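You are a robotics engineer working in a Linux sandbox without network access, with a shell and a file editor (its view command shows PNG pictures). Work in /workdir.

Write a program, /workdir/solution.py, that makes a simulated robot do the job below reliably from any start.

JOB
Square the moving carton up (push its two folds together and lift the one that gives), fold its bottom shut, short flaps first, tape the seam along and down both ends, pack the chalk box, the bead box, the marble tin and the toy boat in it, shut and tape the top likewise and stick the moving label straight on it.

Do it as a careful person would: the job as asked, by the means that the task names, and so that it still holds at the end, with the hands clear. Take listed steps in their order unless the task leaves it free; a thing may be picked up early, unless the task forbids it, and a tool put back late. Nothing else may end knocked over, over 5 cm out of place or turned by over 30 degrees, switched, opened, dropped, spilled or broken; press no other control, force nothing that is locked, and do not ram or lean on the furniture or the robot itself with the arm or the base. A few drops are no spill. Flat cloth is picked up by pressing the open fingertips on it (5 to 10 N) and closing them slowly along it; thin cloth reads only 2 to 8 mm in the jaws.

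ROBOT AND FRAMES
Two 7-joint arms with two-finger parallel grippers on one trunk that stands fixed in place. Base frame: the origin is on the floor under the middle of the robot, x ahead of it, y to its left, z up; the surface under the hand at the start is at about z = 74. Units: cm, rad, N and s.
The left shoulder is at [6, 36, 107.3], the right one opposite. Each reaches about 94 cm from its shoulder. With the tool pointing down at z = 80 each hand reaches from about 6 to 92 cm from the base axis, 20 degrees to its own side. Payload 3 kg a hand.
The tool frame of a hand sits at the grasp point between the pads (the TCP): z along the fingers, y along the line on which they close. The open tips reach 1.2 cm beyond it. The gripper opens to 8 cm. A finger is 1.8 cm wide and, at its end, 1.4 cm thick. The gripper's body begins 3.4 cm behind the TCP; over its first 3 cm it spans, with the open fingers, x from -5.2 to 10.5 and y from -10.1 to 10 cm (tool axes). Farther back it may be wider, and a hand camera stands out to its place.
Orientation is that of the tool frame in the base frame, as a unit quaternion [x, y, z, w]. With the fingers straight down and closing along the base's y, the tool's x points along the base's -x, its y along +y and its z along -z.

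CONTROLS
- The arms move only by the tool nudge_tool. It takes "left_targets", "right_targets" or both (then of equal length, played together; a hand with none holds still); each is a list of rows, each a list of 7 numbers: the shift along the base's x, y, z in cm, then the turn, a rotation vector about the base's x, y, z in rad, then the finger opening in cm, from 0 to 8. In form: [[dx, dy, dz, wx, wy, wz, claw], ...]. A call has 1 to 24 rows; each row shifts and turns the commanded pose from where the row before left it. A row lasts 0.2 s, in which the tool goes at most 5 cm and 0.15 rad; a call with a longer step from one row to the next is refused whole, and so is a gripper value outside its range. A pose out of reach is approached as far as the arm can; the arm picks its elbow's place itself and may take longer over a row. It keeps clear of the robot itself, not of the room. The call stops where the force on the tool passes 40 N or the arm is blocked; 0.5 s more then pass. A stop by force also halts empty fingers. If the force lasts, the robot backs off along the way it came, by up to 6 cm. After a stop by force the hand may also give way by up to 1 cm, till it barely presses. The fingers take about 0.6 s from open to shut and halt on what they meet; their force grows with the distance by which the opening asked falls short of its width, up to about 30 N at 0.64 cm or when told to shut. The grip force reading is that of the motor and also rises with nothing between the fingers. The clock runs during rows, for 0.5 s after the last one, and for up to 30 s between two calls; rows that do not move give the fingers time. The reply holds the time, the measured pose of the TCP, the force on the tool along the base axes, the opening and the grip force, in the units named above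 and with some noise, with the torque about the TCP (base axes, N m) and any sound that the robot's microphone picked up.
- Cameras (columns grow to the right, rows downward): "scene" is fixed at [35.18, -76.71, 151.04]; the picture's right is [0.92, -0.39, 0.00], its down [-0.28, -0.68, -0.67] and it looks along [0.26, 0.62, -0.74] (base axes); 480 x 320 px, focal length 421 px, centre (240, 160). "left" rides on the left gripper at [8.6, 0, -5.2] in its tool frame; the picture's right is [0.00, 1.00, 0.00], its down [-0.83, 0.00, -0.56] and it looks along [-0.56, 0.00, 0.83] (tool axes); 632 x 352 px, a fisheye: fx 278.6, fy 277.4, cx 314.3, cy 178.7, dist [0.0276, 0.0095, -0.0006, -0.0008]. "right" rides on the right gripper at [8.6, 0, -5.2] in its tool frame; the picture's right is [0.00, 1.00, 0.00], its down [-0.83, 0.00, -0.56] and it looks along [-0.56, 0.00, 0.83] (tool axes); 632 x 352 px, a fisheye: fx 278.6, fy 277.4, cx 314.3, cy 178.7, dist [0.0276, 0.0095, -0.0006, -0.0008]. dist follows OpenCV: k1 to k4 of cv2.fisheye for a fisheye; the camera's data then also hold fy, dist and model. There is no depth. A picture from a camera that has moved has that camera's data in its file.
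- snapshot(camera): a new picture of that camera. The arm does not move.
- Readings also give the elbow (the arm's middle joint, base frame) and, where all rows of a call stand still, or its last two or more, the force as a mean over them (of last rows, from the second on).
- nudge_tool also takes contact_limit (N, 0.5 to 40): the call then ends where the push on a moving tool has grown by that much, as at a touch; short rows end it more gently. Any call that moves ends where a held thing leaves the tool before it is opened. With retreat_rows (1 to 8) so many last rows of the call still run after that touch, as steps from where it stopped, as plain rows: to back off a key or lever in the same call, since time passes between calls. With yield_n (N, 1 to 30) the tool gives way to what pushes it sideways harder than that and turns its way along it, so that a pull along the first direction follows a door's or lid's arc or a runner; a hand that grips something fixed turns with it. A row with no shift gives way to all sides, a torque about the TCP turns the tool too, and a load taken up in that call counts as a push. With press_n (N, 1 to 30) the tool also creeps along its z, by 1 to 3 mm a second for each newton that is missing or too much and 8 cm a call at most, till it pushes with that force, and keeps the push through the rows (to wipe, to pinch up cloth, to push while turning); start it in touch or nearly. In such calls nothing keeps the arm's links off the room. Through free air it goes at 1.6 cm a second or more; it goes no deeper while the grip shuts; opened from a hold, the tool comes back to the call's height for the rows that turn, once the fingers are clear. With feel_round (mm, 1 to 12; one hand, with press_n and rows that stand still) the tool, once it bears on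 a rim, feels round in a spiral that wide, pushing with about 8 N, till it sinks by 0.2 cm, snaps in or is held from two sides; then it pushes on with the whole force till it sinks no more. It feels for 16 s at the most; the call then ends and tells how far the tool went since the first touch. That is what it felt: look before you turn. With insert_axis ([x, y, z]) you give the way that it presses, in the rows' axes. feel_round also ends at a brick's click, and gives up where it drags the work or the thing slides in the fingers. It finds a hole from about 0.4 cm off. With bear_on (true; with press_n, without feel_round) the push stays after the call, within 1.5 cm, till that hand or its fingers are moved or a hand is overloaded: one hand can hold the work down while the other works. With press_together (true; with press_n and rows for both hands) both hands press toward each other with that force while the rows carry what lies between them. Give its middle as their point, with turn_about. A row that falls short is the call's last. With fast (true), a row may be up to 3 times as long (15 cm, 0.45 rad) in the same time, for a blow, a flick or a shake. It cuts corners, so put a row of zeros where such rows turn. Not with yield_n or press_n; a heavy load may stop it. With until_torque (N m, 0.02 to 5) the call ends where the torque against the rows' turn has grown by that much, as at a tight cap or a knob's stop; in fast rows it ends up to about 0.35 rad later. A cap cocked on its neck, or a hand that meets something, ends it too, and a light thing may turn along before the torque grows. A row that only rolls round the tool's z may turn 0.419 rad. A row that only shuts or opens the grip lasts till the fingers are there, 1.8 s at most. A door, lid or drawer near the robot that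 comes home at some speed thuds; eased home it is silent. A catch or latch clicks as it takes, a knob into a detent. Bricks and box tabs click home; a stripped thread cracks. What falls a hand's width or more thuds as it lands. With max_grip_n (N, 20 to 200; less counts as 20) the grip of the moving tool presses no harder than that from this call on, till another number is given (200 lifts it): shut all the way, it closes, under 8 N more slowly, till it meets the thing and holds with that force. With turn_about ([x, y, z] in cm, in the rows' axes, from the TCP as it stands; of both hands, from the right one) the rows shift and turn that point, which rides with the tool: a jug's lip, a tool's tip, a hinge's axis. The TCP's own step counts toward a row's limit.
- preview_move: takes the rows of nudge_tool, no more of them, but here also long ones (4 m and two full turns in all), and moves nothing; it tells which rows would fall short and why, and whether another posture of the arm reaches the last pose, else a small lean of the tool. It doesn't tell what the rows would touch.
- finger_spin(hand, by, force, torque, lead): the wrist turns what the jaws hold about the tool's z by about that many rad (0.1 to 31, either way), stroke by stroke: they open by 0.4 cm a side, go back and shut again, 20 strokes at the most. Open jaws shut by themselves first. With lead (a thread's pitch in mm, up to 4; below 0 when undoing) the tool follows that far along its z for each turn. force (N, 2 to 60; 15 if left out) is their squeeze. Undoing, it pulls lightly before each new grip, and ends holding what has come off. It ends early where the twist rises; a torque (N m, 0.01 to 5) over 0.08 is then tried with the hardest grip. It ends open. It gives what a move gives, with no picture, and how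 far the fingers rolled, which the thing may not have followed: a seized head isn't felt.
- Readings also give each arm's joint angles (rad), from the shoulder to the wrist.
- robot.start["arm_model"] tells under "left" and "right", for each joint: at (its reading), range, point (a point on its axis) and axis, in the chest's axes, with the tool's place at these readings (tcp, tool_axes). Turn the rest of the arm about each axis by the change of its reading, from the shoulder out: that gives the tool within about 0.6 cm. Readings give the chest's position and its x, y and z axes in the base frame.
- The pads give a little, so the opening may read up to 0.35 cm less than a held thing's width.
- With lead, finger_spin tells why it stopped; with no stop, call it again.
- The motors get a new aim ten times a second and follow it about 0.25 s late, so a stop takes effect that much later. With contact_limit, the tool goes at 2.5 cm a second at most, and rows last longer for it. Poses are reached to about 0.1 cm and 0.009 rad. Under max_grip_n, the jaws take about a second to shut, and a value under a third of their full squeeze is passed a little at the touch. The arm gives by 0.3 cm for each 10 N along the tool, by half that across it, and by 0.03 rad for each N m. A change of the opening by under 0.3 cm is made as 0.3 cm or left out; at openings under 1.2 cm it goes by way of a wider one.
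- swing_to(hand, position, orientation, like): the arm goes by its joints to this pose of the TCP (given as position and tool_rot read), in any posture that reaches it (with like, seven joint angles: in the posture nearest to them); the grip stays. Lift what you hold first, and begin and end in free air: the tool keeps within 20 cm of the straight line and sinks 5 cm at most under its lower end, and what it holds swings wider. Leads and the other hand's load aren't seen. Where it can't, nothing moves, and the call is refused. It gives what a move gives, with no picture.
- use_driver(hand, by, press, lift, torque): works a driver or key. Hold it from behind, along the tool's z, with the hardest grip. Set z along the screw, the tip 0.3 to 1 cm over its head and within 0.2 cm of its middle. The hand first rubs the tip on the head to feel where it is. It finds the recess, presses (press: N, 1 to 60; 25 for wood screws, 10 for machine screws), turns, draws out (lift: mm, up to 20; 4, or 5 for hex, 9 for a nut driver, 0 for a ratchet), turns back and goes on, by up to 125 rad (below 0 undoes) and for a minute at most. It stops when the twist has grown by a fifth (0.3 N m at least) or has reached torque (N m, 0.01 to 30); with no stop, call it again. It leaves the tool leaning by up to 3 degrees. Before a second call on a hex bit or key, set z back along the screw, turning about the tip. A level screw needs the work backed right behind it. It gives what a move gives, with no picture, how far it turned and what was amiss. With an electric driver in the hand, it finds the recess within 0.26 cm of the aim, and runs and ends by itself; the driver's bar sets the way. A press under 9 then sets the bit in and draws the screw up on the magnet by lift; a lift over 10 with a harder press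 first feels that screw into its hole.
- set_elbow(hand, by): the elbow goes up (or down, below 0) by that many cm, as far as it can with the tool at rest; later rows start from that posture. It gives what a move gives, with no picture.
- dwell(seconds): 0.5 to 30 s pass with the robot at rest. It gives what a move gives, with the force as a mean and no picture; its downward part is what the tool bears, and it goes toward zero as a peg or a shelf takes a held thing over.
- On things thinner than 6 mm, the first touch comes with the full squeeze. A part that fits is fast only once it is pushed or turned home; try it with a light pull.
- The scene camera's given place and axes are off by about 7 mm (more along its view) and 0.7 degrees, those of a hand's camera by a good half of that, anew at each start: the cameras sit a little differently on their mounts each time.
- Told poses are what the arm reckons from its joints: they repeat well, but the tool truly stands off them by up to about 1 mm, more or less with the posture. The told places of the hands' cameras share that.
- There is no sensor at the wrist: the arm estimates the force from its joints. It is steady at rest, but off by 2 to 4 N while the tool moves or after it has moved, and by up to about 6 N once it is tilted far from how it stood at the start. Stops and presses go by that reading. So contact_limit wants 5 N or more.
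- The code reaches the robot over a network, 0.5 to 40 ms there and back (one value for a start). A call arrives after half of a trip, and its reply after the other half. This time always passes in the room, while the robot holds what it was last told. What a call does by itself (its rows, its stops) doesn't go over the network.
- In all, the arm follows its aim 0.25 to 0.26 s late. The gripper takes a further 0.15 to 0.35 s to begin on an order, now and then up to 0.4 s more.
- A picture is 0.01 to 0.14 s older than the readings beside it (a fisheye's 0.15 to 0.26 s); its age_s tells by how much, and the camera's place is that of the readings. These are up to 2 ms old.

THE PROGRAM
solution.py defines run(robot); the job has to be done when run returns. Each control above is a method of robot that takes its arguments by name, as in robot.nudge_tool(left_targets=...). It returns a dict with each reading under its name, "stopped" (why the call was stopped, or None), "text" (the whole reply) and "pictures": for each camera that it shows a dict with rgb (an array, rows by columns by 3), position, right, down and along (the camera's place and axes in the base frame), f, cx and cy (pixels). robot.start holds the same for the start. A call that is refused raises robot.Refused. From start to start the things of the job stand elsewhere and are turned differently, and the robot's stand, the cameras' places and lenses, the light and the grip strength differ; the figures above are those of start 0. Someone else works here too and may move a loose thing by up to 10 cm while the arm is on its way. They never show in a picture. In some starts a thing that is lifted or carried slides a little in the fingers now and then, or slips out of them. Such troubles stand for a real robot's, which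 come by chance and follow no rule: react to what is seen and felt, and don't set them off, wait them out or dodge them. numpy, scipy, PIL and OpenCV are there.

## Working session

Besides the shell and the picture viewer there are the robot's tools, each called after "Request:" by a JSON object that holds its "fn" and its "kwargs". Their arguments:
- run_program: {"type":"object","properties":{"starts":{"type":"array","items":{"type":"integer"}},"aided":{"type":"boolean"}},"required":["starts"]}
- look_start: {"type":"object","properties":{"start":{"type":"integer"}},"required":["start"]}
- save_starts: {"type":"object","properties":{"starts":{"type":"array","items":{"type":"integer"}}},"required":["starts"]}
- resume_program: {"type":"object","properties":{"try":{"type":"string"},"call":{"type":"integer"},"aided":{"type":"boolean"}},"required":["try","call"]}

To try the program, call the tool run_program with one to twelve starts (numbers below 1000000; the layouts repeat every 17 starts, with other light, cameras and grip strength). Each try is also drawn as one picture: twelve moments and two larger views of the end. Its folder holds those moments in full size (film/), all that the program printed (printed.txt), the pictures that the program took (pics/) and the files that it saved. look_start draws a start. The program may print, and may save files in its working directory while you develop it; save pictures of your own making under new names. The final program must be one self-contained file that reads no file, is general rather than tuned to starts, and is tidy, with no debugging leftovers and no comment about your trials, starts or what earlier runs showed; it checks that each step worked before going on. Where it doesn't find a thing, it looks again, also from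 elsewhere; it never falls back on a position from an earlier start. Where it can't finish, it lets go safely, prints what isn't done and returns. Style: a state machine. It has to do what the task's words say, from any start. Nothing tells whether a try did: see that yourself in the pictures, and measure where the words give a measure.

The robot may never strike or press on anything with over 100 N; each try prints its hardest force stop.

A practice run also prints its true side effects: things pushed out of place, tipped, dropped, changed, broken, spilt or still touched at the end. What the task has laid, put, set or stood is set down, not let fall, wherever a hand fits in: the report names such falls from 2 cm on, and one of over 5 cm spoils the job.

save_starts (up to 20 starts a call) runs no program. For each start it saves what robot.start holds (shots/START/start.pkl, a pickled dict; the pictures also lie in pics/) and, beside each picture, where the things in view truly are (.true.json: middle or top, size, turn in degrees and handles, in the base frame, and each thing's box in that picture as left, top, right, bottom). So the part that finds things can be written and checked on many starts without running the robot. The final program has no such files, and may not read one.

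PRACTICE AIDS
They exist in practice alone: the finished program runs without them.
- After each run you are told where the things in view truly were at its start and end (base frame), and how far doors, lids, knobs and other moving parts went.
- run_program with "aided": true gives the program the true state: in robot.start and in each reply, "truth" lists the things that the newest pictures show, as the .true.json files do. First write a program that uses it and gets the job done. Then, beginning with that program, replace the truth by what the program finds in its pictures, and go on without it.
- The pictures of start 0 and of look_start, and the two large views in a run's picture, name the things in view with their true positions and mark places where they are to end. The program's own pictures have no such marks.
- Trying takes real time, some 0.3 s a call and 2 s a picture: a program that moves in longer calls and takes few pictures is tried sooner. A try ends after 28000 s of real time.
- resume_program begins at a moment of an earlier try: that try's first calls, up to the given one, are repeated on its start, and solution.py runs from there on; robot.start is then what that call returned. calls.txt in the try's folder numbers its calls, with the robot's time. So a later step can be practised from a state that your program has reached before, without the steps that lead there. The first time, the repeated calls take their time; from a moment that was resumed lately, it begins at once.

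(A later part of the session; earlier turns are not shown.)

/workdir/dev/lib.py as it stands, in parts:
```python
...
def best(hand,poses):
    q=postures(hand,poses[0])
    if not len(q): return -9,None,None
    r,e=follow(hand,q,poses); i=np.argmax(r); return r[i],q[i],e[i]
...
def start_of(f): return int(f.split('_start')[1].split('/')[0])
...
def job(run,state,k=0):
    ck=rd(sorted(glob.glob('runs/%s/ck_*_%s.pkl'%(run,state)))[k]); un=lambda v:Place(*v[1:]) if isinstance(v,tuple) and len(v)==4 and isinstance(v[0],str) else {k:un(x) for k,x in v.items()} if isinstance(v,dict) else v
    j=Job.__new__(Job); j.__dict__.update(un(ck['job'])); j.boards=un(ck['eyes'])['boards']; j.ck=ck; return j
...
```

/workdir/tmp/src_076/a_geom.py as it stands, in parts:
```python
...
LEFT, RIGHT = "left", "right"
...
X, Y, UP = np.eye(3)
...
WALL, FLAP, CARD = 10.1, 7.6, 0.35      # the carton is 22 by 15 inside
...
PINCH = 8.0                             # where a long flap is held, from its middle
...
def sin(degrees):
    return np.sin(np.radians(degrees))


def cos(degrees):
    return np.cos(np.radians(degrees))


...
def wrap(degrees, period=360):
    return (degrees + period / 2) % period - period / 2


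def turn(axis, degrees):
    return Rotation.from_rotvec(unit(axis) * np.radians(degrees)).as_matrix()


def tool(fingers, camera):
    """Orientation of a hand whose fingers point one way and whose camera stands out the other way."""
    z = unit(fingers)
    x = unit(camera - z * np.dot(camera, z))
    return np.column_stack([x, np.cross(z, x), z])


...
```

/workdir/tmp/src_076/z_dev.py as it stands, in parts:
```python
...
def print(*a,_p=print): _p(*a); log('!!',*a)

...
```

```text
truly, at the start (base frame, cm): moving carton middle [65.5, 13.1, 74.2], turned -96.0 degrees; chalk box middle [52.5, 32.3, 76.4], turned -3.0 degrees; moving carton inside top [61.1, 13.5, 81.8], turned -96.0 degrees; bead box middle [73.5, 41.0, 76.8], turned -3.0 degrees; marble tin middle [63.3, 40.6, 76.8], turned -90.0 degrees; toy boat middle [68.1, 32.0, 77.0], turned -4.0 degrees; moving label middle [70.0, -37.1, 82.6], turned -92.0 degrees; moving carton back bottom flap middle [55.2, -1.0, 75.1], turned to 0.0 degrees (shut 90.0, open 0.0); small yellow play board middle [62.0, 42.0, 74.5], turned -90.0 degrees; moving carton back wall middle [64.1, -1.9, 75.1], turned to 178.0 degrees (shut 90.0, open 0.0); moving carton front bottom flap middle [56.7, 13.9, 74.2], turned to 0.0 degrees (shut 90.0, open 0.0); moving carton left bottom flap middle [57.4, 17.4, 74.8], turned to 0.0 degrees (shut 90.0, open 0.0); red tape gun middle [63.5, -20.5, 78.0], turned -2.0 degrees; moving carton back top flap middle [72.9, -2.7, 75.1], turned to 0.0 degrees (shut 90.0, open 0.0); moving carton left wall middle [65.9, 16.6, 74.8], turned to 2.0 degrees (shut 90.0, open 0.0)
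truly, at the end (base frame, cm): chalk box middle [52.5, 35.0, 76.4], turned -5.0 degrees; moving carton inside top [48.8, 8.6, 81.8], turned -89.0 degrees; bead box middle [73.8, 43.0, 76.8], turned -5.0 degrees; marble tin middle [63.6, 42.9, 76.8], turned -92.0 degrees; toy boat middle [68.0, 34.2, 77.0], turned -6.0 degrees; moving label middle [70.0, -37.1, 82.6], turned -92.0 degrees; moving carton back wall middle [53.5, -2.8, 84.2], turned to 139.9 degrees (shut 90.0, open 0.0); moving carton back bottom flap middle [44.6, -2.9, 84.2], turned to 0.0 degrees (shut 90.0, open 0.0); moving carton right wall middle [53.5, -8.2, 79.1], turned to 40.1 degrees (shut 90.0, open 0.0); moving carton back top flap middle [62.3, -2.6, 84.2], turned to 0.0 degrees (shut 90.0, open 0.0); moving carton left bottom flap middle [44.7, 13.9, 79.3], turned to 0.0 degrees (shut 90.0, open 0.0); red tape gun middle [63.5, -20.5, 78.0], turned -2.0 degrees; moving carton right bottom flap middle [45.0, -8.3, 79.1], turned to 0.2 degrees (shut 90.0, open 0.0); moving carton right top flap middle [62.0, -8.0, 79.0], turned to -0.0 degrees (shut 90.0, open 0.0); moving carton left wall middle [53.2, 14.1, 79.3], turned to 40.1 degrees (shut 90.0, open 0.0); small brown play board middle [63.3, -29.1, 74.5], turned -92.0 degrees
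truly, parts that move: moving carton back bottom flap turns from 90 (shut) to 0 (open) degrees: 0 at the start, 0 to 0 on the way, 0 at the end; moving carton back wall turns from 90 (shut) to 0 (open) degrees: 178 at the start, 80.7 to 178 on the way, 139.9 at the end; moving carton front bottom flap turns from 90 (shut) to 0 (open) degrees: 0 at the start, 0 to 1.2 on the way, 1.2 at the end; moving carton left bottom flap turns from 90 (shut) to 0 (open) degrees: 0 at the start, 0 to 0 on the way, 0 at the end; moving carton back top flap turns from 90 (shut) to 0 (open) degrees: 0 at the start, 0 to 0 on the way, 0 at the end; moving carton left wall turns from 90 (shut) to 0 (open) degrees: 2 at the start, 2 to 99.3 on the way, 40.1 at the end; moving carton left top flap turns from 90 (shut) to 0 (open) degrees: 0 at the start, 0 to 0 on the way, -0 at the end; moving carton front top flap turns from 90 (shut) to 0 (open) degrees: 0 at the start, 0 to 0.1 on the way, 0.1 at the end
In stand_up: the left arm finds no way

start 310: the program ran to its end; ended at 725 s after 549 calls; force stops 0; side effects: none; picture: runs/077_start310/film.png
truly, at the start (base frame, cm): moving carton middle [56.8, 9.7, 74.2], turned -86.0 degrees; chalk box middle [46.0, 53.0, 76.4], turned -101.0 degrees; moving carton inside top [52.3, 9.4, 81.8], turned -86.0 degrees; bead box middle [51.9, 31.0, 76.8], turned -101.0 degrees; marble tin middle [52.8, 41.2, 76.8], turned 172.0 degrees; toy boat middle [43.7, 37.6, 77.0], turned -102.0 degrees; moving label middle [66.0, -41.4, 82.6], turned -87.0 degrees; small yellow play board middle [54.4, 42.3, 74.5], turned 172.0 degrees; moving carton left bottom flap middle [48.1, 12.6, 74.8], turned to 0.0 degrees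 (shut 90.0, open 0.0); moving carton left wall middle [56.5, 13.2, 74.8], turned to 2.0 degrees (shut 90.0, open 0.0); moving carton back bottom flap middle [49.1, -5.9, 75.1], turned to 0.0 degrees (shut 90.0, open 0.0); moving carton back wall middle [57.9, -5.2, 75.1], turned to 178.0 degrees (shut 90.0, open 0.0); moving carton front bottom flap middle [47.9, 9.0, 74.2], turned to 0.0 degrees (shut 90.0, open 0.0); moving carton left top flap middle [65.0, 13.8, 74.8], turned to 0.0 degrees (shut 90.0, open 0.0); moving carton back top flap middle [66.8, -4.6, 75.1], turned to 0.0 degrees (shut 90.0, open 0.0); moving carton front top flap middle [65.7, 10.4, 74.2], turned to 0.0 degrees (shut 90.0, open 0.0)
truly, at the end (base frame, cm): moving carton middle [64.3, 2.7, 79.2], turned -52.0 degrees; moving label middle [55.9, -4.7, 84.5], turned 38.0 degrees; moving carton left top flap middle [54.1, 3.6, 83.9], turned to 89.8 degrees (shut 90.0, open 0.0); moving carton right top flap middle [62.9, -8.2, 83.9], turned to 89.8 degrees (shut 90.0, open 0.0); moving carton front top flap middle [61.3, 0.3, 84.3], turned to 90.2 degrees (shut 90.0, open 0.0); moving carton back top flap middle [55.6, -4.9, 84.3], turned to 89.9 degrees (shut 90.0, open 0.0); moving carton left wall middle [51.6, 6.5, 79.2], turned to 87.6 degrees (shut 90.0, open 0.0); moving carton right wall middle [65.3, -11.1, 79.2], turned to 87.6 degrees (shut 90.0, open 0.0); moving carton back wall middle [52.6, -7.2, 79.2], turned to 92.4 degrees (shut 90.0, open 0.0); red tape gun middle [57.7, -25.5, 78.0], turned 4.0 degrees; small brown play board middle [58.8, -34.0, 74.5], turned -87.0 degrees; label feeder middle [68.9, -41.2, 78.8], turned -87.0 degrees; moving carton leaflet middle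 [95.7, 3.6, 87.3], turned -88.0 degrees
truly, parts that move: moving carton left bottom flap turns from 90 (shut) to 0 (open) degrees: 0 at the start, -0.5 to 97.2 on the way, 89.7 at the end; moving carton left wall turns from 90 (shut) to 0 (open) degrees: 2 at the start, 2 to 101.8 on the way, 87.6 at the end; moving carton back bottom flap turns from 90 (shut) to 0 (open) degrees: 0 at the start, -28.1 to 90.3 on the way, 90 at the end; moving carton back wall turns from 90 (shut) to 0 (open) degrees: 178 at the start, 78.2 to 178 on the way, 92.4 at the end; moving carton front bottom flap turns from 90 (shut) to 0 (open) degrees: 0 at the start, -27.7 to 90 on the way, 90 at the end; moving carton left top flap turns from 90 (shut) to 0 (open) degrees: 0 at the start, -121.8 to 92.8 on the way, 89.8 at the end; moving carton back top flap turns from 90 (shut) to 0 (open) degrees: 0 at the start, -125.9 to 90 on the way, 89.9 at the end; moving carton front top flap turns from 90 (shut) to 0 (open) degrees: 0 at the start, -123.6 to 90.3 on the way, 90.2 at the end

start 311: the program ran to its end; ended at 709 s after 547 calls; force stops 0; side effects: none; picture: runs/077_start311/film.png
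truly, at the start (base frame, cm): moving carton middle [53.4, -5.2, 74.2], turned -92.0 degrees; chalk box middle [66.4, 39.9, 76.4], turned 172.0 degrees; moving carton inside top [48.9, -5.1, 81.8], turned -92.0 degrees; bead box middle [44.7, 33.2, 76.8], turned 172.0 degrees; marble tin middle [54.9, 32.6, 76.8], turned 85.0 degrees; toy boat middle [50.9, 41.6, 77.0], turned 171.0 degrees; moving label middle [63.4, -58.9, 82.6], turned -91.0 degrees; small yellow play board middle [56.1, 31.1, 74.5], turned 85.0 degrees; moving carton back wall middle [52.9, -20.2, 75.1], turned to 178.0 degrees (shut 90.0, open 0.0); moving carton back bottom flap middle [44.1, -19.9, 75.1], turned to 0.0 degrees (shut 90.0, open 0.0); moving carton back top flap middle [61.8, -20.5, 75.1], turned to 0.0 degrees (shut 90.0, open 0.0); moving carton front bottom flap middle [44.5, -5.0, 74.2], turned to 0.0 degrees (shut 90.0, open 0.0); moving carton left wall middle [53.5, -1.7, 74.8], turned to 2.0 degrees (shut 90.0, open 0.0); moving carton front top flap middle [62.2, -5.5, 74.2], turned to 0.0 degrees (shut 90.0, open 0.0); moving carton left bottom flap middle [45.0, -1.5, 74.8], turned to 0.0 degrees (shut 90.0, open 0.0); red tape gun middle [56.6, -42.4, 78.0], turned -1.0 degrees
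truly, at the end (base frame, cm): moving carton middle [64.2, -5.0, 79.2], turned -58.0 degrees; moving label middle [55.0, -11.4, 84.5], turned 32.0 degrees; moving carton left top flap middle [54.0, -3.0, 83.9], turned to 89.7 degrees (shut 90.0, open 0.0); moving carton right top flap middle [61.6, -15.6, 83.9], turned to 89.7 degrees (shut 90.0, open 0.0); moving carton front top flap middle [61.0, -7.1, 84.3], turned to 89.9 degrees (shut 90.0, open 0.0); moving carton back top flap middle [54.7, -11.6, 84.3], turned to 89.6 degrees (shut 90.0, open 0.0); moving carton left wall middle [51.9, 0.1, 79.2], turned to 87.8 degrees (shut 90.0, open 0.0); moving carton right wall middle [63.8, -18.8, 79.2], turned to 87.8 degrees (shut 90.0, open 0.0); moving carton back wall middle [51.5, -13.6, 79.2], turned to 92.2 degrees (shut 90.0, open 0.0); red tape gun middle [56.7, -42.8, 78.0], turned -1.0 degrees; moving carton leaflet middle [97.2, -5.1, 87.3], turned -78.0 degrees
truly, parts that move: moving carton back wall turns from 90 (shut) to 0 (open) degrees: 178 at the start, 83.5 to 178 on the way, 92.2 at the end; moving carton back bottom flap turns from 90 (shut) to 0 (open) degrees: 0 at the start, -27.6 to 90 on the way, 90 at the end; moving carton back top flap turns from 90 (shut) to 0 (open) degrees: 0 at the start, -125.7 to 89.7 on the way, 89.6 at the end; moving carton front bottom flap turns from 90 (shut) to 0 (open) degrees: 0 at the start, -27.7 to 90 on the way, 90 at the end; moving carton left wall turns from 90 (shut) to 0 (open) degrees: 2 at the start, 2 to 96.5 on the way, 87.8 at the end; moving carton front top flap turns from 90 (shut) to 0 (open) degrees: 0 at the start, -124.1 to 90 on the way, 89.9 at the end; moving carton left bottom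 flap turns from 90 (shut) to 0 (open) degrees: 0 at the start, -1.5 to 96.9 on the way, 89.7 at the end; moving carton left top flap turns from 90 (shut) to 0 (open) degrees: 0 at the start, -121.8 to 91.8 on the way, 89.7 at the end
```

```bash
cd /workdir; cat dev/seg.sh; awk '/== stand_up/{f=1} f' runs/077_start309/log.txt | cut -c1-260 | head -70
```

```text
#!/bin/bash
# seg.sh RUN START STATE K [NSTATES]: the K-th visit of a state
awk -v s=$3 -v k=$4 -v m=${5:-1} '/^==/{if(p&&++c>=m)exit; if($2==s&&++n==k&&!p){p=1;c=0}} p' /workdir/runs/$1_start$2/log.txt | grep -v '^  File\|^      \|^Traceback' | sed "${Q:-s/ q\[[^]]*\]//g}; s/ (the readings are.*//; s/, approached as far as the arm can//; s/; the commanded pose.*//" | cut -c1-${W:-170}
== stand_up 77 95s
#78 97s L[54.0 19.3 99.3] F[0.0 1.0 0.3] o2.0 q[-1.18 0.84 1.67 2.24 -0.91 1.20 -0.62] R[53.6 -20.6 99.4] F[1.2 1.3 0.4] o2.0 q[1.96 0.42 -1.69 2.31 0.52 0.95 1.51] 
#79 99s sw L[46.9 12.2 101.2] F[0.5 0.7 -1.4] o2.0 q[-1.12 0.77 1.93 2.52 -1.49 1.34 0.11] 
REFUSED swing_to it found no way there; nothing moved
#80 99s L[46.9 12.2 102.3] F[0.6 0.3 -0.8] o2.0 q[-1.13 0.78 1.96 2.52 -1.47 1.35 0.09] 
#81 101s sw L[40.9 5.9 100.9] F[0.3 0.2 -1.8] o2.0 q[-0.99 0.85 1.93 2.78 -2.09 1.44 0.51] 
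REFUSED swing_to it found no way there; nothing moved
#82 102s L[40.9 5.9 101.9] F[-1.1 -1.0 -1.7] o2.0 q[-0.99 0.85 1.96 2.78 -2.06 1.47 0.53] 
#83 103s sw L[43.5 6.3 100.7] F[-1.9 1.1 -1.4] o2.0 q[-1.04 0.70 1.91 2.75 -2.15 1.33 0.61] 
REFUSED swing_to it found no way there; nothing moved
#84 104s L[43.5 6.3 101.8] F[-1.4 2.4 -1.2] o2.0 q[-1.06 0.72 1.95 2.75 -2.13 1.34 0.58] 
#85 105s sw L[43.1 9.1 102.2] F[0.8 -1.4 -0.7] o2.0 q[-0.95 0.44 1.77 2.91 -2.61 1.74 0.60] 
REFUSED swing_to it found no way there; nothing moved
#86 107s L[43.2 9.2 103.2] F[-0.6 -1.8 -2.1] o2.0 q[-0.69 0.30 1.66 2.85 -2.35 1.86 0.80] 
#87 108s sw L[42.1 9.2 103.5] F[-0.9 -1.8 -0.4] o2.0 q[-0.85 0.31 1.78 2.91 -2.47 1.85 0.84] 
REFUSED swing_to it found no way there; nothing moved
#88 109s L[42.0 9.2 104.5] F[-0.8 0.0 -1.6] o2.0 q[-0.51 0.24 1.52 2.85 -2.32 1.98 1.03] 
#89 110s sw L[41.2 13.7 108.0] F[-0.4 -1.2 -2.1] o2.0 q[-0.75 0.78 1.67 2.94 -2.57 2.38 1.38] 
REFUSED swing_to it found no way there; nothing moved
#90 111s L[41.2 13.8 109.0] F[-1.3 -2.8 -2.1] o2.0 q[-0.55 0.81 1.60 2.81 -2.39 2.58 1.52] 
!! In stand_up: the left arm finds no way
#91 113s L[37.0 11.8 107.1] F[0.3 -2.8 -1.9] o2.0 q[-0.32 0.90 1.52 2.79 -2.28 2.76 1.60] R[53.5 -20.6 104.7] F[-0.4 -0.4 -0.5] o2.0 q[2.07 0.48 -1.86 2.24 0.52 1.10 1.51] 
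== find_carton 91 113s
Traceback (most recent call last):
  File "solution.py", line 1843, in run
    try: state=job.step(state) if hasattr(job,'step') else getattr(job,state)()
               ~~~~~~~~^^^^^^^
  File "solution.py", line 1116, in step
    return getattr(self, state)()
           ~~~~~~~~~~~~~~~~~~~~^^
  File "solution.py", line 1291, in find_carton
    self.see_box(HANDS, [(-24, 0), (0,)] * 2, (50, 90))
    ~~~~~~~~~~~~^^^^^^^^^^^^^^^^^^^^^^^^^^^^^^^^^^^^^^^
  File "solution.py", line 1151, in see_box
    self.arms.enter({hand: [self.over_box(hand)] for hand in hands})
                            ~~~~~~~~~~~~~^^^^^^
  File "solution.py", line 1146, in over_box
    end = SIDE[hand] * self.box.a
                       ^^^^^^^^^^
AttributeError: 'NoneType' object has no attribute 'a'
```

```bash
cd /workdir; awk '/== turn_over/{f=1} /== spread/{f=0} f' runs/077_start308/log.txt | cut -c1-330 | head -70
```

```text
== turn_over 217 282s
#219 284s L[50.8 13.2 109.3] F[0.4 -1.0 -1.6] o8.0 q[-1.31 0.71 1.96 2.25 -0.70 1.14 0.09] R[66.0 -21.6 109.4] F[1.1 -0.2 -0.7] o8.0 q[-0.90 0.93 1.58 1.64 -0.79 1.53 -1.53] 
#220 287s sw L[48.6 12.3 102.6] F[0.8 -0.3 0.1] o8.0 q[-1.58 0.45 2.20 2.72 0.90 -0.14 -1.29] 
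#221 288s L[48.7 12.3 102.6] F[0.4 -0.3 0.1] o8.0 q[-1.55 0.46 2.18 2.72 0.90 -0.16 -1.29] 
#224 289s R[68.3 -20.5 102.7] F[1.5 1.5 -1.5] o8.0 q[-0.74 1.28 1.48 1.30 -0.47 1.68 -1.68] 
#225 290s L[48.7 7.6 101.7] F[-0.2 1.3 -2.0] o8.0 q[-1.23 0.42 1.96 2.66 0.88 -0.26 -1.22] R[68.4 -15.8 101.8] F[1.7 -0.6 -2.1] o8.0 q[-0.67 1.30 1.48 1.30 -0.49 1.62 -1.64] 
#226 292s L[48.4 7.9 90.2] F[1.6 0.9 -0.3] o8.0 q[-0.53 0.51 1.04 2.72 0.05 -0.58 -0.64] R[68.7 -16.3 88.8] F[2.0 -0.8 -1.7] o8.0 q[-0.66 1.43 1.34 1.34 -0.57 1.48 -1.74] left hand out of reach, approached as far as the arm can: row 3 (row 3: joint 6 at its end (1 is at the shoulder); short by 1.5 cm and 0.0 rad)
!! In turn_over: a move ended early (out of reach)
#227 294s L[46.2 10.7 104.8] F[0.6 0.5 -1.3] o8.0 q[-1.87 0.45 2.31 2.84 -0.18 -0.12 -0.32] R[71.0 -19.0 104.7] F[1.6 0.5 -0.9] o8.0 q[-0.59 1.26 1.44 1.08 -0.44 1.76 -1.70] 
== check_seam 227 294s
#229 295s L[46.1 11.3 104.9] F[-0.4 -1.2 -0.7] o8.0 q[-1.88 0.47 2.31 2.85 -0.18 -0.11 -0.33] R[71.1 -19.6 104.9] F[1.5 0.1 -0.4] o8.0 q[-0.59 1.28 1.46 1.07 -0.47 1.77 -1.70] 
#230 298s sw L[50.8 13.1 109.3] F[-1.1 -0.8 -1.6] o8.0 q[-1.32 0.70 1.96 2.25 -0.69 1.14 0.10] 
#231 298s L[50.8 13.1 109.3] F[-1.1 -1.4 -0.4] o8.0 q[-1.31 0.70 1.96 2.24 -0.68 1.14 0.09] 
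#234 300s R[66.3 -21.3 109.3] F[1.7 -0.7 -2.5] o8.0 q[-0.88 0.91 1.55 1.62 -0.77 1.52 -1.55] 
#235 301s L[50.8 5.1 107.8] F[-1.6 -2.0 -0.8] o8.0 q[-1.03 0.56 1.77 2.15 -0.62 1.05 0.16] R[66.3 -13.3 107.7] F[0.9 -0.3 -1.7] o8.0 q[-0.68 0.93 1.48 1.56 -0.79 1.49 -1.45] 
   fit [58.6 -4.3 130.0 86.7 91.7 87.9 92.8 88.1] 0.88
   fit [58.6 -4.3 130.0 86.7 91.4 88.1 91.6 89.2] 0.88
   A bbf=90 bw=93 fbf=90 lbf=90 lw=87 rbf=90 rw=87 ([52.4, -8.9, 86.6], -50.0, 90) [58.3, -4.0, 91.1]
== turn_over 237 301s
#239 303s L[50.9 13.1 109.3] F[-0.6 -2.0 -1.8] o8.0 q[-1.32 0.69 1.96 2.24 -0.68 1.13 0.09] R[66.3 -21.4 109.3] F[0.4 -0.8 -2.5] o8.0 q[-0.89 0.91 1.56 1.63 -0.77 1.52 -1.55] 
#240 306s sw L[48.7 12.1 102.6] F[1.0 -0.7 -0.5] o8.0 q[-1.55 0.46 2.17 2.73 0.86 -0.16 -1.26] 
#241 306s L[48.8 12.2 102.6] F[1.5 -0.2 -0.3] o8.0 q[-1.59 0.44 2.21 2.72 0.86 -0.14 -1.25] 
#244 308s R[68.5 -20.6 102.6] F[1.5 -0.7 -1.3] o8.0 q[-0.74 1.26 1.46 1.31 -0.45 1.66 -1.70] 
#245 309s L[48.6 7.4 101.7] F[1.2 0.7 0.4] o8.0 q[-1.25 0.39 1.98 2.66 0.86 -0.23 -1.18] R[68.5 -16.1 101.7] F[1.7 -0.4 -1.1] o8.0 q[-0.67 1.29 1.46 1.31 -0.47 1.61 -1.65] 
#246 310s L[48.5 7.8 89.6] F[-0.8 -1.1 -0.5] o8.0 q[-0.49 0.51 0.99 2.72 0.01 -0.57 -0.60] R[68.9 -16.4 88.7] F[2.1 0.2 -1.7] o8.0 q[-0.66 1.42 1.33 1.34 -0.56 1.47 -1.75] left hand out of reach, approached as far as the arm can: row 3 (row 3: joint 6 at its end (1 is at the shoulder); short by 1.0 cm and 0.0 rad)
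!! In turn_over: a move ended early (out of reach)
#247 313s L[46.2 10.6 104.8] F[1.3 -0.2 -0.4] o8.0 q[-1.85 0.45 2.27 2.82 -0.31 -0.10 -0.21] R[71.2 -19.2 104.7] F[3.1 -1.1 -2.6] o8.0 q[-0.59 1.26 1.44 1.07 -0.44 1.76 -1.71] 
== check_seam 247 313s
#249 314s L[46.1 11.1 104.9] F[0.6 -1.0 -1.9] o8.0 q[-1.87 0.47 2.27 2.83 -0.32 -0.09 -0.22] R[71.2 -19.7 104.8] F[2.8 -0.7 -1.6] o8.0 q[-0.59 1.25 1.43 1.07 -0.44 1.76 -1.71] 
#250 316s sw L[50.9 12.9 109.3] F[-1.3 -0.8 -0.5] o8.0 q[-1.31 0.69 1.95 2.24 -0.68 1.14 0.10] 
#251 317s L[50.8 12.8 109.3] F[-0.4 -1.6 0.0] o8.0 q[-1.31 0.69 1.95 2.24 -0.68 1.14 0.10] 
#254 318s R[66.3 -21.5 109.3] F[0.3 -1.5 -1.5] o8.0 q[-0.89 0.89 1.54 1.64 -0.75 1.50 -1.57] 
#255 319s L[50.9 4.9 107.7] F[0.5 -0.7 -1.5] o8.0 q[-1.02 0.55 1.77 2.14 -0.61 1.06 0.16] R[66.2 -13.5 107.7] F[1.2 -1.4 -2.4] o8.0 q[-0.69 0.91 1.47 1.57 -0.77 1.48 -1.46] 
   fit [58.7 -4.6 130.4 86.3 90.6 89.6 90.3 91.6] 0.89
   fit [58.7 -4.6 130.4 86.3 90.5 89.8 90.4 91.8] 0.89
   A bbf=90 bw=93 fbf=90 lbf=90 lw=87 rbf=90 rw=87 ([52.4, -8.9, 86.6], -50.0, 90) [58.3, -4.0, 91.1]
== turn_over 257 319s
#259 321s L[50.8 12.8 109.3] F[1.0 -1.1 -1.8] o8.0 q[-1.32 0.69 1.96 2.25 -0.68 1.13 0.10] R[66.2 -21.5 109.3] F[2.3 -1.8 0.2] o8.0 q[-0.89 0.89 1.55 1.64 -0.76 1.50 -1.56] 
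#260 324s sw L[48.8 11.8 102.6] F[0.1 0.8 -2.5] o8.0 q[-1.36 1.36 1.69 2.62 -1.80 0.74 0.62] 
#261 324s L[48.8 11.8 102.6] F[1.0 -0.5 -1.0] o8.0 q[-1.36 1.37 1.69 2.62 -1.79 0.73 0.60] 
#264 326s R[68.5 -20.9 102.6] F[0.8 -0.1 -2.1] o8.0 q[-0.74 1.25 1.45 1.31 -0.43 1.66 -1.71] 
#265 327s L[48.8 7.0 101.7] F[-1.0 0.8 -1.0] o8.0 q[-1.19 1.34 1.66 2.56 -1.88 0.75 0.74] R[68.5 -16.2 101.7] F[2.6 -1.1 -1.0] o8.0 q[-0.67 1.27 1.45 1.31 -0.46 1.61 -1.67] 
#266 328s L[48.4 7.4 88.6] F[-0.1 -0.5 -1.0] o8.0 q[-1.13 1.45 1.32 2.52 -2.31 0.68 0.87] R[68.9 -16.6 88.7] F[1.5 -0.6 -2.2] o8.0 q[-0.65 1.41 1.31 1.34 -0.54 1.47 -1.77] 
   confirm carton [58.7 -4.6 130.4 86.3 90.5 89.8 90.4 91.8]
   fit [58.4 -4.1 130.0 86.8 90.5 89.8 90.4 91.8] 0.70
   A bbf=90 bw=93 fbf=90 lbf=90 lw=87 rbf=90 rw=87 ([52.4, -8.9, 86.6], -50.0, 90) [58.3, -4.0, 91.1]
#269 329s L[49.8 5.8 85.7] F[0.1 -0.3 -1.7] o8.0 q[-1.02 1.44 1.26 2.42 -2.37 0.64 0.94] R[67.4 -14.9 85.8] F[1.7 0.4 -3.2] o8.0 q[-0.66 1.43 1.29 1.41 -0.56 1.40 -1.76] 
#270 332s L[50.2 5.0 85.8] F[-8.5 5.8 -1.0] o8.0 q[-0.99 1.44 1.26 2.40 -2.35 0.63 0.92] R[67.1 -14.4 85.8] F[10.0 -4.6 -3.7] o8.0 q[-0.67 1.43 1.29 1.44 -0.56 1.36 -1.74] 
#271 333s L[50.3 5.0 85.8] F[-9.2 6.9 -1.2] o8.0 q[-0.99 1.44 1.26 2.40 -2.35 0.64 0.92] R[67.1 -14.5 85.8] F[11.3 -6.7 -3.4] o8.0 q[-0.67 1.43 1.29 1.44 -0.56 1.36 -1.74] 
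#272 338s L[64.6 8.8 95.5] F[-2.1 12.7 -3.4] o8.0 q[-0.83 1.46 1.37 1.72 -0.10 1.05 -0.69] R[64.8 -16.9 95.4] F[3.1 -9.6 -0.8] o8.0 q[-0.96 1.40 1.34 1.73 -0.06 1.17 -0.74] 
#273 344s L[63.5 8.8 95.7] F[1.3 11.9 -2.8] o8.0 q[-0.91 1.24 1.48 2.22 0.92 -0.17 0.02] R[63.5 -16.9 95.6] F[-0.8 -9.8 -0.9] o8.0 q[-1.12 1.12 1.44 2.32 0.75 0.02 0.17] 
#274 348s L[50.5 6.4 83.6] F[-7.7 10.4 -1.1] o8.0 q[0.01 0.44 0.56 2.25 2.61 0.22 0.07] R[65.5 -14.5 83.7] F[7.0 -10.4 -1.6] o8.0 q[-0.41 0.95 0.72 1.59 0.14 1.14 1.04] 
#275 351s L[50.1 6.7 82.7] F[0.2 1.7 -1.5] o8.0 q[0.01 0.45 0.54 2.26 2.62 0.25 0.05] R[65.9 -14.7 82.7] F[1.9 -0.9 -2.5] o8.0 q[-0.40 0.97 0.71 1.57 0.13 1.13 1.03] 
#276 352s L[46.8 11.3 102.6] F[-0.6 0.3 -1.3] o8.0 q[-0.21 -0.41 0.79 2.65 1.64 0.48 1.42] R[69.2 -19.2 102.7] F[0.4 -1.8 -2.5] o8.0 q[-0.47 0.77 0.78 1.36 0.20 1.52 1.14] 
== check_open 276 352s
#278 353s L[46.8 12.4 102.9] F[-0.8 0.0 -0.1] o8.0 q[-0.21 -0.43 0.76 2.67 1.62 0.51 1.42] R[69.1 -20.4 102.9] F[1.7 -0.6 -1.6] o8.0 q[-0.49 0.76 0.78 1.36 0.20 1.54 1.12] 
#279 356s sw L[50.0 8.4 101.0] F[-1.7 -0.6 -2.2] o8.0 q[-0.79 -0.02 1.24 2.26 0.51 0.94 0.62] 
#280 358s sw L[50.9 13.7 109.4] F[-1.0 -2.0 -0.9] o8.0 q[-1.35 0.67 1.97 2.25 -0.65 1.13 -0.01] 
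#281 358s L[50.9 13.7 109.2] F[0.9 -1.7 -2.4] o8.0 q[-1.36 0.67 1.97 2.26 -0.65 1.11 0.01] 
#284 363s R[65.2 -21.6 109.5] F[-0.4 -1.6 -0.3] o8.0 q[-0.94 0.77 1.50 1.70 -0.64 1.42 -1.55] 
#285 364s L[50.9 5.6 107.6] F[0.2 0.8 -0.7] o8.0 q[-1.07 0.53 1.79 2.16 -0.57 1.03 0.07] R[65.2 -13.6 107.8] F[-0.9 -1.0 -1.9] o8.0 q[-0.72 0.78 1.40 1.64 -0.64 1.38 -1.44] 
   fit [57.9 -4.5 125.0 90.9 2.3 6.5 3.6 5.1] 0.89
   fit [57.9 -4.5 124.9 90.9 2.3 6.5 3.7 5.1] 0.89
   A bw=92 lbf=90 lw=88 rbf=90 rw=88 ([63.9, 0.3, 79.3], -56.0, 90) [57.5, -4.0, 74.8]
```

```bash
cd /workdir; for r in 076_start224 070_start88 077_start305 077_start310 077_start308; do echo $r; awk '/== stand_up/{f=1} /== square/{f=0} f' runs/$r/log.txt | sed 's/ F\[[^]]*\]//g' | cut -c1-200 | head -9; done; grep -c REFUSED runs/07[07]_start*/log.txt runs/076*/log.txt runs/069*/log.txt | grep -v ':0'
```

```text
076_start224
== stand_up 76 99s
#77 100s L[54.0 19.6 99.3] o2.0 q[-1.19 0.84 1.67 2.24 -0.90 1.20 -0.61] R[54.1 -20.5 99.4] o2.0 q[1.92 0.41 -1.65 2.29 0.50 0.95 1.52] 
#78 102s sw L[50.3 11.3 102.5] o2.0 q[-1.04 0.77 1.86 2.46 -1.61 1.36 -0.10] 
#79 104s sw L[38.1 5.3 98.7] o2.0 q[-0.91 0.72 1.82 2.92 -2.44 1.55 0.82] 
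#80 105s L[38.2 5.5 98.6] o5.0 q[-0.91 0.71 1.82 2.92 -2.45 1.56 0.83] 
#82 109s sw R[62.6 -17.5 105.0] o2.0 q[1.37 0.37 -1.16 1.89 0.35 1.13 -0.32] 
#83 112s sw R[69.7 -17.6 112.0] o2.0 q[0.84 0.42 -0.70 1.48 0.27 1.34 -2.18] 
#84 113s R[69.7 -17.6 112.0] o2.0 q[0.84 0.42 -0.70 1.48 0.27 1.34 -2.18] 
#86 114s L[38.2 5.5 98.6] o5.0 q[-0.91 0.71 1.82 2.92 -2.45 1.56 0.83] R[69.7 -17.6 112.0] o2.0 q[0.84 0.42 -0.70 1.48 0.27 1.34 -2.18] 
070_start88
== stand_up 77 96s
#78 97s L[53.9 19.5 99.3] o2.0 q[-1.2 0.8 1.7 2.2 -0.9 1.2 -0.6] R[54.0 -20.4 99.4] o2.0 q[1.9 0.4 -1.7 2.3 0.5 1.0 1.5] 
#79 99s sw L[49.3 15.3 101.2] o2.0 q[-1.2 0.8 1.9 2.5 -1.6 1.3 0.1] 
#80 101s sw L[38.0 5.0 98.6] o2.0 q[-0.9 0.7 1.8 2.9 -2.4 1.6 0.9] 
#81 102s L[38.0 5.0 98.6] o5.0 q[-0.9 0.7 1.8 2.9 -2.4 1.5 0.9] 
#83 106s sw R[62.6 -17.4 105.0] o2.0 q[1.4 0.4 -1.2 1.9 0.4 1.1 -0.3] 
#84 109s sw R[69.7 -17.6 112.0] o2.0 q[0.8 0.4 -0.7 1.5 0.3 1.3 -2.2] 
#85 110s R[69.7 -17.5 112.0] o2.0 q[0.8 0.4 -0.7 1.5 0.3 1.4 -2.2] 
#87 110s L[38.0 5.1 98.6] o5.0 q[-0.9 0.7 1.8 2.9 -2.4 1.5 0.9] R[69.7 -17.5 112.1] o2.0 q[0.8 0.4 -0.7 1.5 0.3 1.4 -2.2] 
077_start305
== stand_up 62 78s
#64 79s L[49.9 22.7 103.4] o2.0 q[-1.42 0.90 1.89 2.35 -0.88 1.30 -0.63] R[49.8 -17.1 103.4] o2.0 q[-1.04 1.41 1.92 2.24 -1.23 1.74 -3.44] 
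#65 81s sw L[45.5 15.9 101.2] o2.0 q[-1.26 0.83 2.01 2.61 -1.46 1.37 0.12] 
#66 83s sw L[37.9 4.8 98.8] o2.0 q[-0.89 0.66 1.85 2.90 -2.38 1.54 0.86] 
#67 84s L[37.9 4.8 98.8] o5.0 q[-0.89 0.66 1.85 2.90 -2.39 1.54 0.86] 
#70 88s R[69.6 -18.3 112.1] o2.0 q[-0.68 1.01 1.61 1.42 -1.01 1.68 -1.50] 
#71 89s L[37.9 4.8 98.8] o5.0 q[-0.89 0.66 1.85 2.90 -2.39 1.54 0.86] R[69.5 -18.2 112.1] o2.0 q[-0.68 1.01 1.61 1.43 -1.02 1.68 -1.51] 
#72 90s L[37.8 4.8 86.8] o5.0 q[-0.20 0.66 1.10 2.80 -2.54 1.75 1.13] 
   confirm carton [53.3 18.8 -89.1 43.9]
077_start310
== stand_up 76 94s
#77 96s L[50.0 17.1 103.3] o2.0 q[-1.24 0.85 1.83 2.29 -0.85 1.28 -0.54] R[49.9 -23.0 103.3] o2.0 q[2.24 0.52 -2.02 2.39 0.55 1.07 1.44] 
#78 98s sw L[46.8 10.6 99.9] o2.0 q[-0.98 0.73 1.84 2.52 -1.58 1.42 0.17] 
#79 99s sw L[37.9 -0.5 98.4] o2.0 q[-0.60 0.56 1.69 2.75 -2.30 1.53 0.91] 
#80 100s L[38.0 -0.5 98.4] o5.0 q[-0.61 0.56 1.70 2.75 -2.30 1.51 0.90] 
#82 104s sw R[57.8 -24.4 105.6] o2.0 q[1.70 0.36 -1.59 2.07 0.41 1.20 -0.27] 
#83 107s sw R[68.0 -24.3 112.0] o2.0 q[1.07 0.41 -1.06 1.63 0.37 1.33 -2.28] 
#84 108s R[68.1 -24.2 112.0] o2.0 q[1.07 0.41 -1.06 1.62 0.37 1.33 -2.28] 
#86 109s L[38.0 -0.6 98.4] o5.0 q[-0.61 0.56 1.70 2.75 -2.30 1.51 0.90] R[68.2 -24.2 112.0] o2.0 q[1.07 0.41 -1.06 1.62 0.37 1.33 -2.28] 
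077_start308
== stand_up 77 93s
#78 95s L[50.0 16.3 103.3] o2.0 q[-1.25 0.75 1.83 2.29 -0.78 1.22 -0.56] R[50.6 -23.6 103.3] o2.0 q[2.13 0.59 -1.96 2.37 0.62 1.11 1.36] 
#79 97s sw L[45.9 12.7 103.1] o2.0 q[-1.12 0.68 2.00 2.50 -1.40 1.44 0.32] 
#80 98s sw L[38.4 -2.5 98.3] o2.0 q[-0.49 0.54 1.61 2.68 -2.25 1.51 0.91] 
#81 100s L[38.4 -2.5 98.4] o5.0 q[-0.49 0.53 1.61 2.68 -2.25 1.52 0.91] 
#83 103s sw R[59.4 -24.1 105.8] o2.0 q[1.64 0.47 -1.56 2.03 0.48 1.20 -0.46] 
#84 106s sw R[67.3 -27.0 112.0] o2.0 q[1.11 0.38 -1.12 1.68 0.35 1.31 -2.28] 
#85 107s R[67.4 -26.9 112.0] o2.0 q[1.10 0.38 -1.12 1.68 0.35 1.31 -2.29] 
#87 108s L[38.4 -2.5 98.4] o5.0 q[-0.49 0.53 1.61 2.68 -2.25 1.52 0.92] R[67.3 -26.9 112.0] o2.0 q[1.10 0.38 -1.12 1.68 0.35 1.31 -2.29] 
runs/070_start88/log.txt:1
runs/077_start309/log.txt:6
runs/076_start232/log.txt:12
runs/076_start247/log.txt:1
runs/076_start299/log.txt:1
runs/069_start75/log.txt:2
runs/069_start86/log.txt:1
```

```bash
cd /workdir; cat > tmp/t24.py <<'E'
exec(open('/workdir/dev/lib.py').read())
np.set_printoptions(precision=2)
def plan(j,first):
    tube,work,shear=j.fold,j.work,j.shear
    crease = tube(11 + 15 * cos(shear) - PINCH, -WALL / 2, CARD * 1.5 + 15 * sin(shear))
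    upright = shear + 10.5
    end = work(PINCH - 7.5 * cos(upright), -7.675 * sin(upright), 17.6)
    swing = wrap(work.yaw + 180 - tube.yaw)
    def holding(point, pitch, yaw=0.0, back=0.0, opening=0):
        tilt = turn(UP, yaw) @ turn(tube.a, -pitch)
        return point - (5.8 + back) * tilt @ tube.b, tilt @ turn(UP, -12) @ tool(tube.b, -tube.a), opening
    pitch = np.interp(shear, [25, 42], [22, 10])
    h,dp,back,a=first
    reach = [holding(crease + h * UP+a*tube.a, pitch+dp, 0, back, 5), holding(crease,pitch,0,5,5),holding(crease,pitch,0,0,5)]
    lift = [holding(crease + 4 * UP, pitch + 10), holding(0.7 * crease + 0.3 * end + 9 * UP, 40),
            holding(end + 6 * UP, 70, swing / 3), holding(end + 3 * UP, 92, swing)]
    return reach+lift
for r in sorted(glob.glob('runs/077_start*')+glob.glob('runs/070_start*'),key=lambda r:start_of(r+'/')%17):
    try: j=job(r[5:],'stand_up')
    except Exception: continue
    out=[]
    for first in ((12,0,5,0),(12,20,5,0),(10,25,5,0),(12,0,4,6),(10,15,4,6)):
        P=plan(j,first); e,q,_=best(LEFT,P); out.append('%.2f q4 %.2f'%(e,q[3]))
    P=plan(j,(12,0,5,0)); e,q,_=best(LEFT,P[1:])
    print(r[5:],start_of(r+'/')%17,np.array(j.fold.values),'%.0f'%j.shear,*out,'rest %.2f'%e,sep=' | ')
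E
python3 tmp/t24.py
```

```text
077_start306 | 0 | [ 53.25   4.25 -89.18] | 39 | 0.36 q4 2.46 | 0.34 q4 2.39 | 0.35 q4 2.37 | 0.35 q4 2.27 | 0.35 q4 2.23 | rest 0.36
070_start85 | 0 | [ 53.71   3.01 -89.09] | 45 | 0.34 q4 2.45 | 0.33 q4 2.38 | 0.34 q4 2.36 | 0.35 q4 2.26 | 0.34 q4 2.22 | rest 0.34
077_start307 | 1 | [ 60.85  -2.54 -89.42] | 42 | 0.28 q4 2.17 | 0.27 q4 2.09 | 0.28 q4 2.07 | 0.29 q4 1.96 | 0.29 q4 1.91 | rest 0.28
070_start103 | 1 | [ 60.75  -1.3  -89.12] | 34 | 0.31 q4 2.15 | 0.32 q4 2.06 | 0.31 q4 2.03 | 0.32 q4 1.94 | 0.32 q4 1.88 | rest 0.33
077_start308 | 2 | [ 53.78  12.19 -88.91] | 41 | 0.31 q4 2.68 | 0.32 q4 2.61 | 0.31 q4 2.59 | 0.31 q4 2.50 | 0.30 q4 2.46 | rest 0.31
070_start87 | 2 | [ 53.85  12.08 -88.51] | 43 | 0.31 q4 2.69 | 0.32 q4 2.62 | 0.31 q4 2.59 | 0.31 q4 2.50 | 0.30 q4 2.46 | rest 0.31
077_start309 | 3 | [ 52.94  19.63 -89.04] | 40 | 0.14 q4 2.90 | 0.18 q4 2.82 | 0.18 q4 2.79 | 0.23 q4 2.72 | 0.22 q4 2.68 | rest 0.23
070_start88 | 3 | [ 53.46  19.31 -89.02] | 43 | 0.14 q4 2.90 | 0.18 q4 2.82 | 0.17 q4 2.80 | 0.22 q4 2.72 | 0.21 q4 2.68 | rest 0.20
077_start310 | 4 | [ 53.63  13.71 -89.92] | 42 | 0.28 q4 2.75 | 0.26 q4 2.68 | 0.26 q4 2.66 | 0.28 q4 2.57 | 0.27 q4 2.52 | rest 0.26
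077_start311 | 5 | [ 53.7    3.63 -89.37] | 38 | 0.35 q4 2.43 | 0.35 q4 2.37 | 0.35 q4 2.34 | 0.35 q4 2.24 | 0.35 q4 2.19 | rest 0.34
070_start91 | 6 | [ 55.     5.72 -89.33] | 46 | 0.36 q4 2.51 | 0.34 q4 2.45 | 0.34 q4 2.43 | 0.36 q4 2.33 | 0.36 q4 2.28 | rest 0.34
070_start94 | 9 | [ 53.65   2.95 -88.52] | 43 | 0.33 q4 2.44 | 0.33 q4 2.38 | 0.33 q4 2.35 | 0.33 q4 2.23 | 0.34 q4 2.20 | rest 0.33
077_start300 | 11 | [ 53.45   5.22 -88.51] | 37 | 0.37 q4 2.46 | 0.36 q4 2.39 | 0.36 q4 2.37 | 0.36 q4 2.27 | 0.36 q4 2.23 | rest 0.37
070_start96 | 11 | [ 53.55   3.93 -89.58] | 43 | 0.34 q4 2.48 | 0.35 q4 2.42 | 0.35 q4 2.40 | 0.34 q4 2.28 | 0.34 q4 2.25 | rest 0.34
077_start301 | 12 | [ 53.87   7.17 -89.75] | 42 | 0.36 q4 2.55 | 0.36 q4 2.49 | 0.35 q4 2.47 | 0.33 q4 2.38 | 0.34 q4 2.34 | rest 0.35
077_start302 | 13 | [ 53.58   8.99 -90.09] | 45 | 0.33 q4 2.64 | 0.33 q4 2.57 | 0.33 q4 2.55 | 0.33 q4 2.45 | 0.32 q4 2.41 | rest 0.31
077_start303 | 14 | [ 53.23   4.98 -89.5 ] | 35 | 0.38 q4 2.46 | 0.37 q4 2.39 | 0.37 q4 2.36 | 0.37 q4 2.27 | 0.38 q4 2.22 | rest 0.38
070_start99 | 14 | [ 53.38   2.67 -89.42] | 49 | 0.36 q4 2.47 | 0.35 q4 2.41 | 0.35 q4 2.38 | 0.36 q4 2.28 | 0.36 q4 2.24 | rest 0.36
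077_start304 | 15 | [ 53.53   8.45 -89.25] | 43 | 0.34 q4 2.60 | 0.33 q4 2.54 | 0.34 q4 2.51 | 0.34 q4 2.41 | 0.34 q4 2.37 | rest 0.34
070_start100 | 15 | [ 53.49   8.25 -89.28] | 43 | 0.34 q4 2.59 | 0.33 q4 2.53 | 0.33 q4 2.50 | 0.33 q4 2.40 | 0.34 q4 2.37 | rest 0.34
077_start305 | 16 | [ 53.34  18.84 -89.08] | 44 | 0.14 q4 2.90 | 0.18 q4 2.82 | 0.18 q4 2.79 | 0.21 q4 2.71 | 0.22 q4 2.67 | rest 0.20
```

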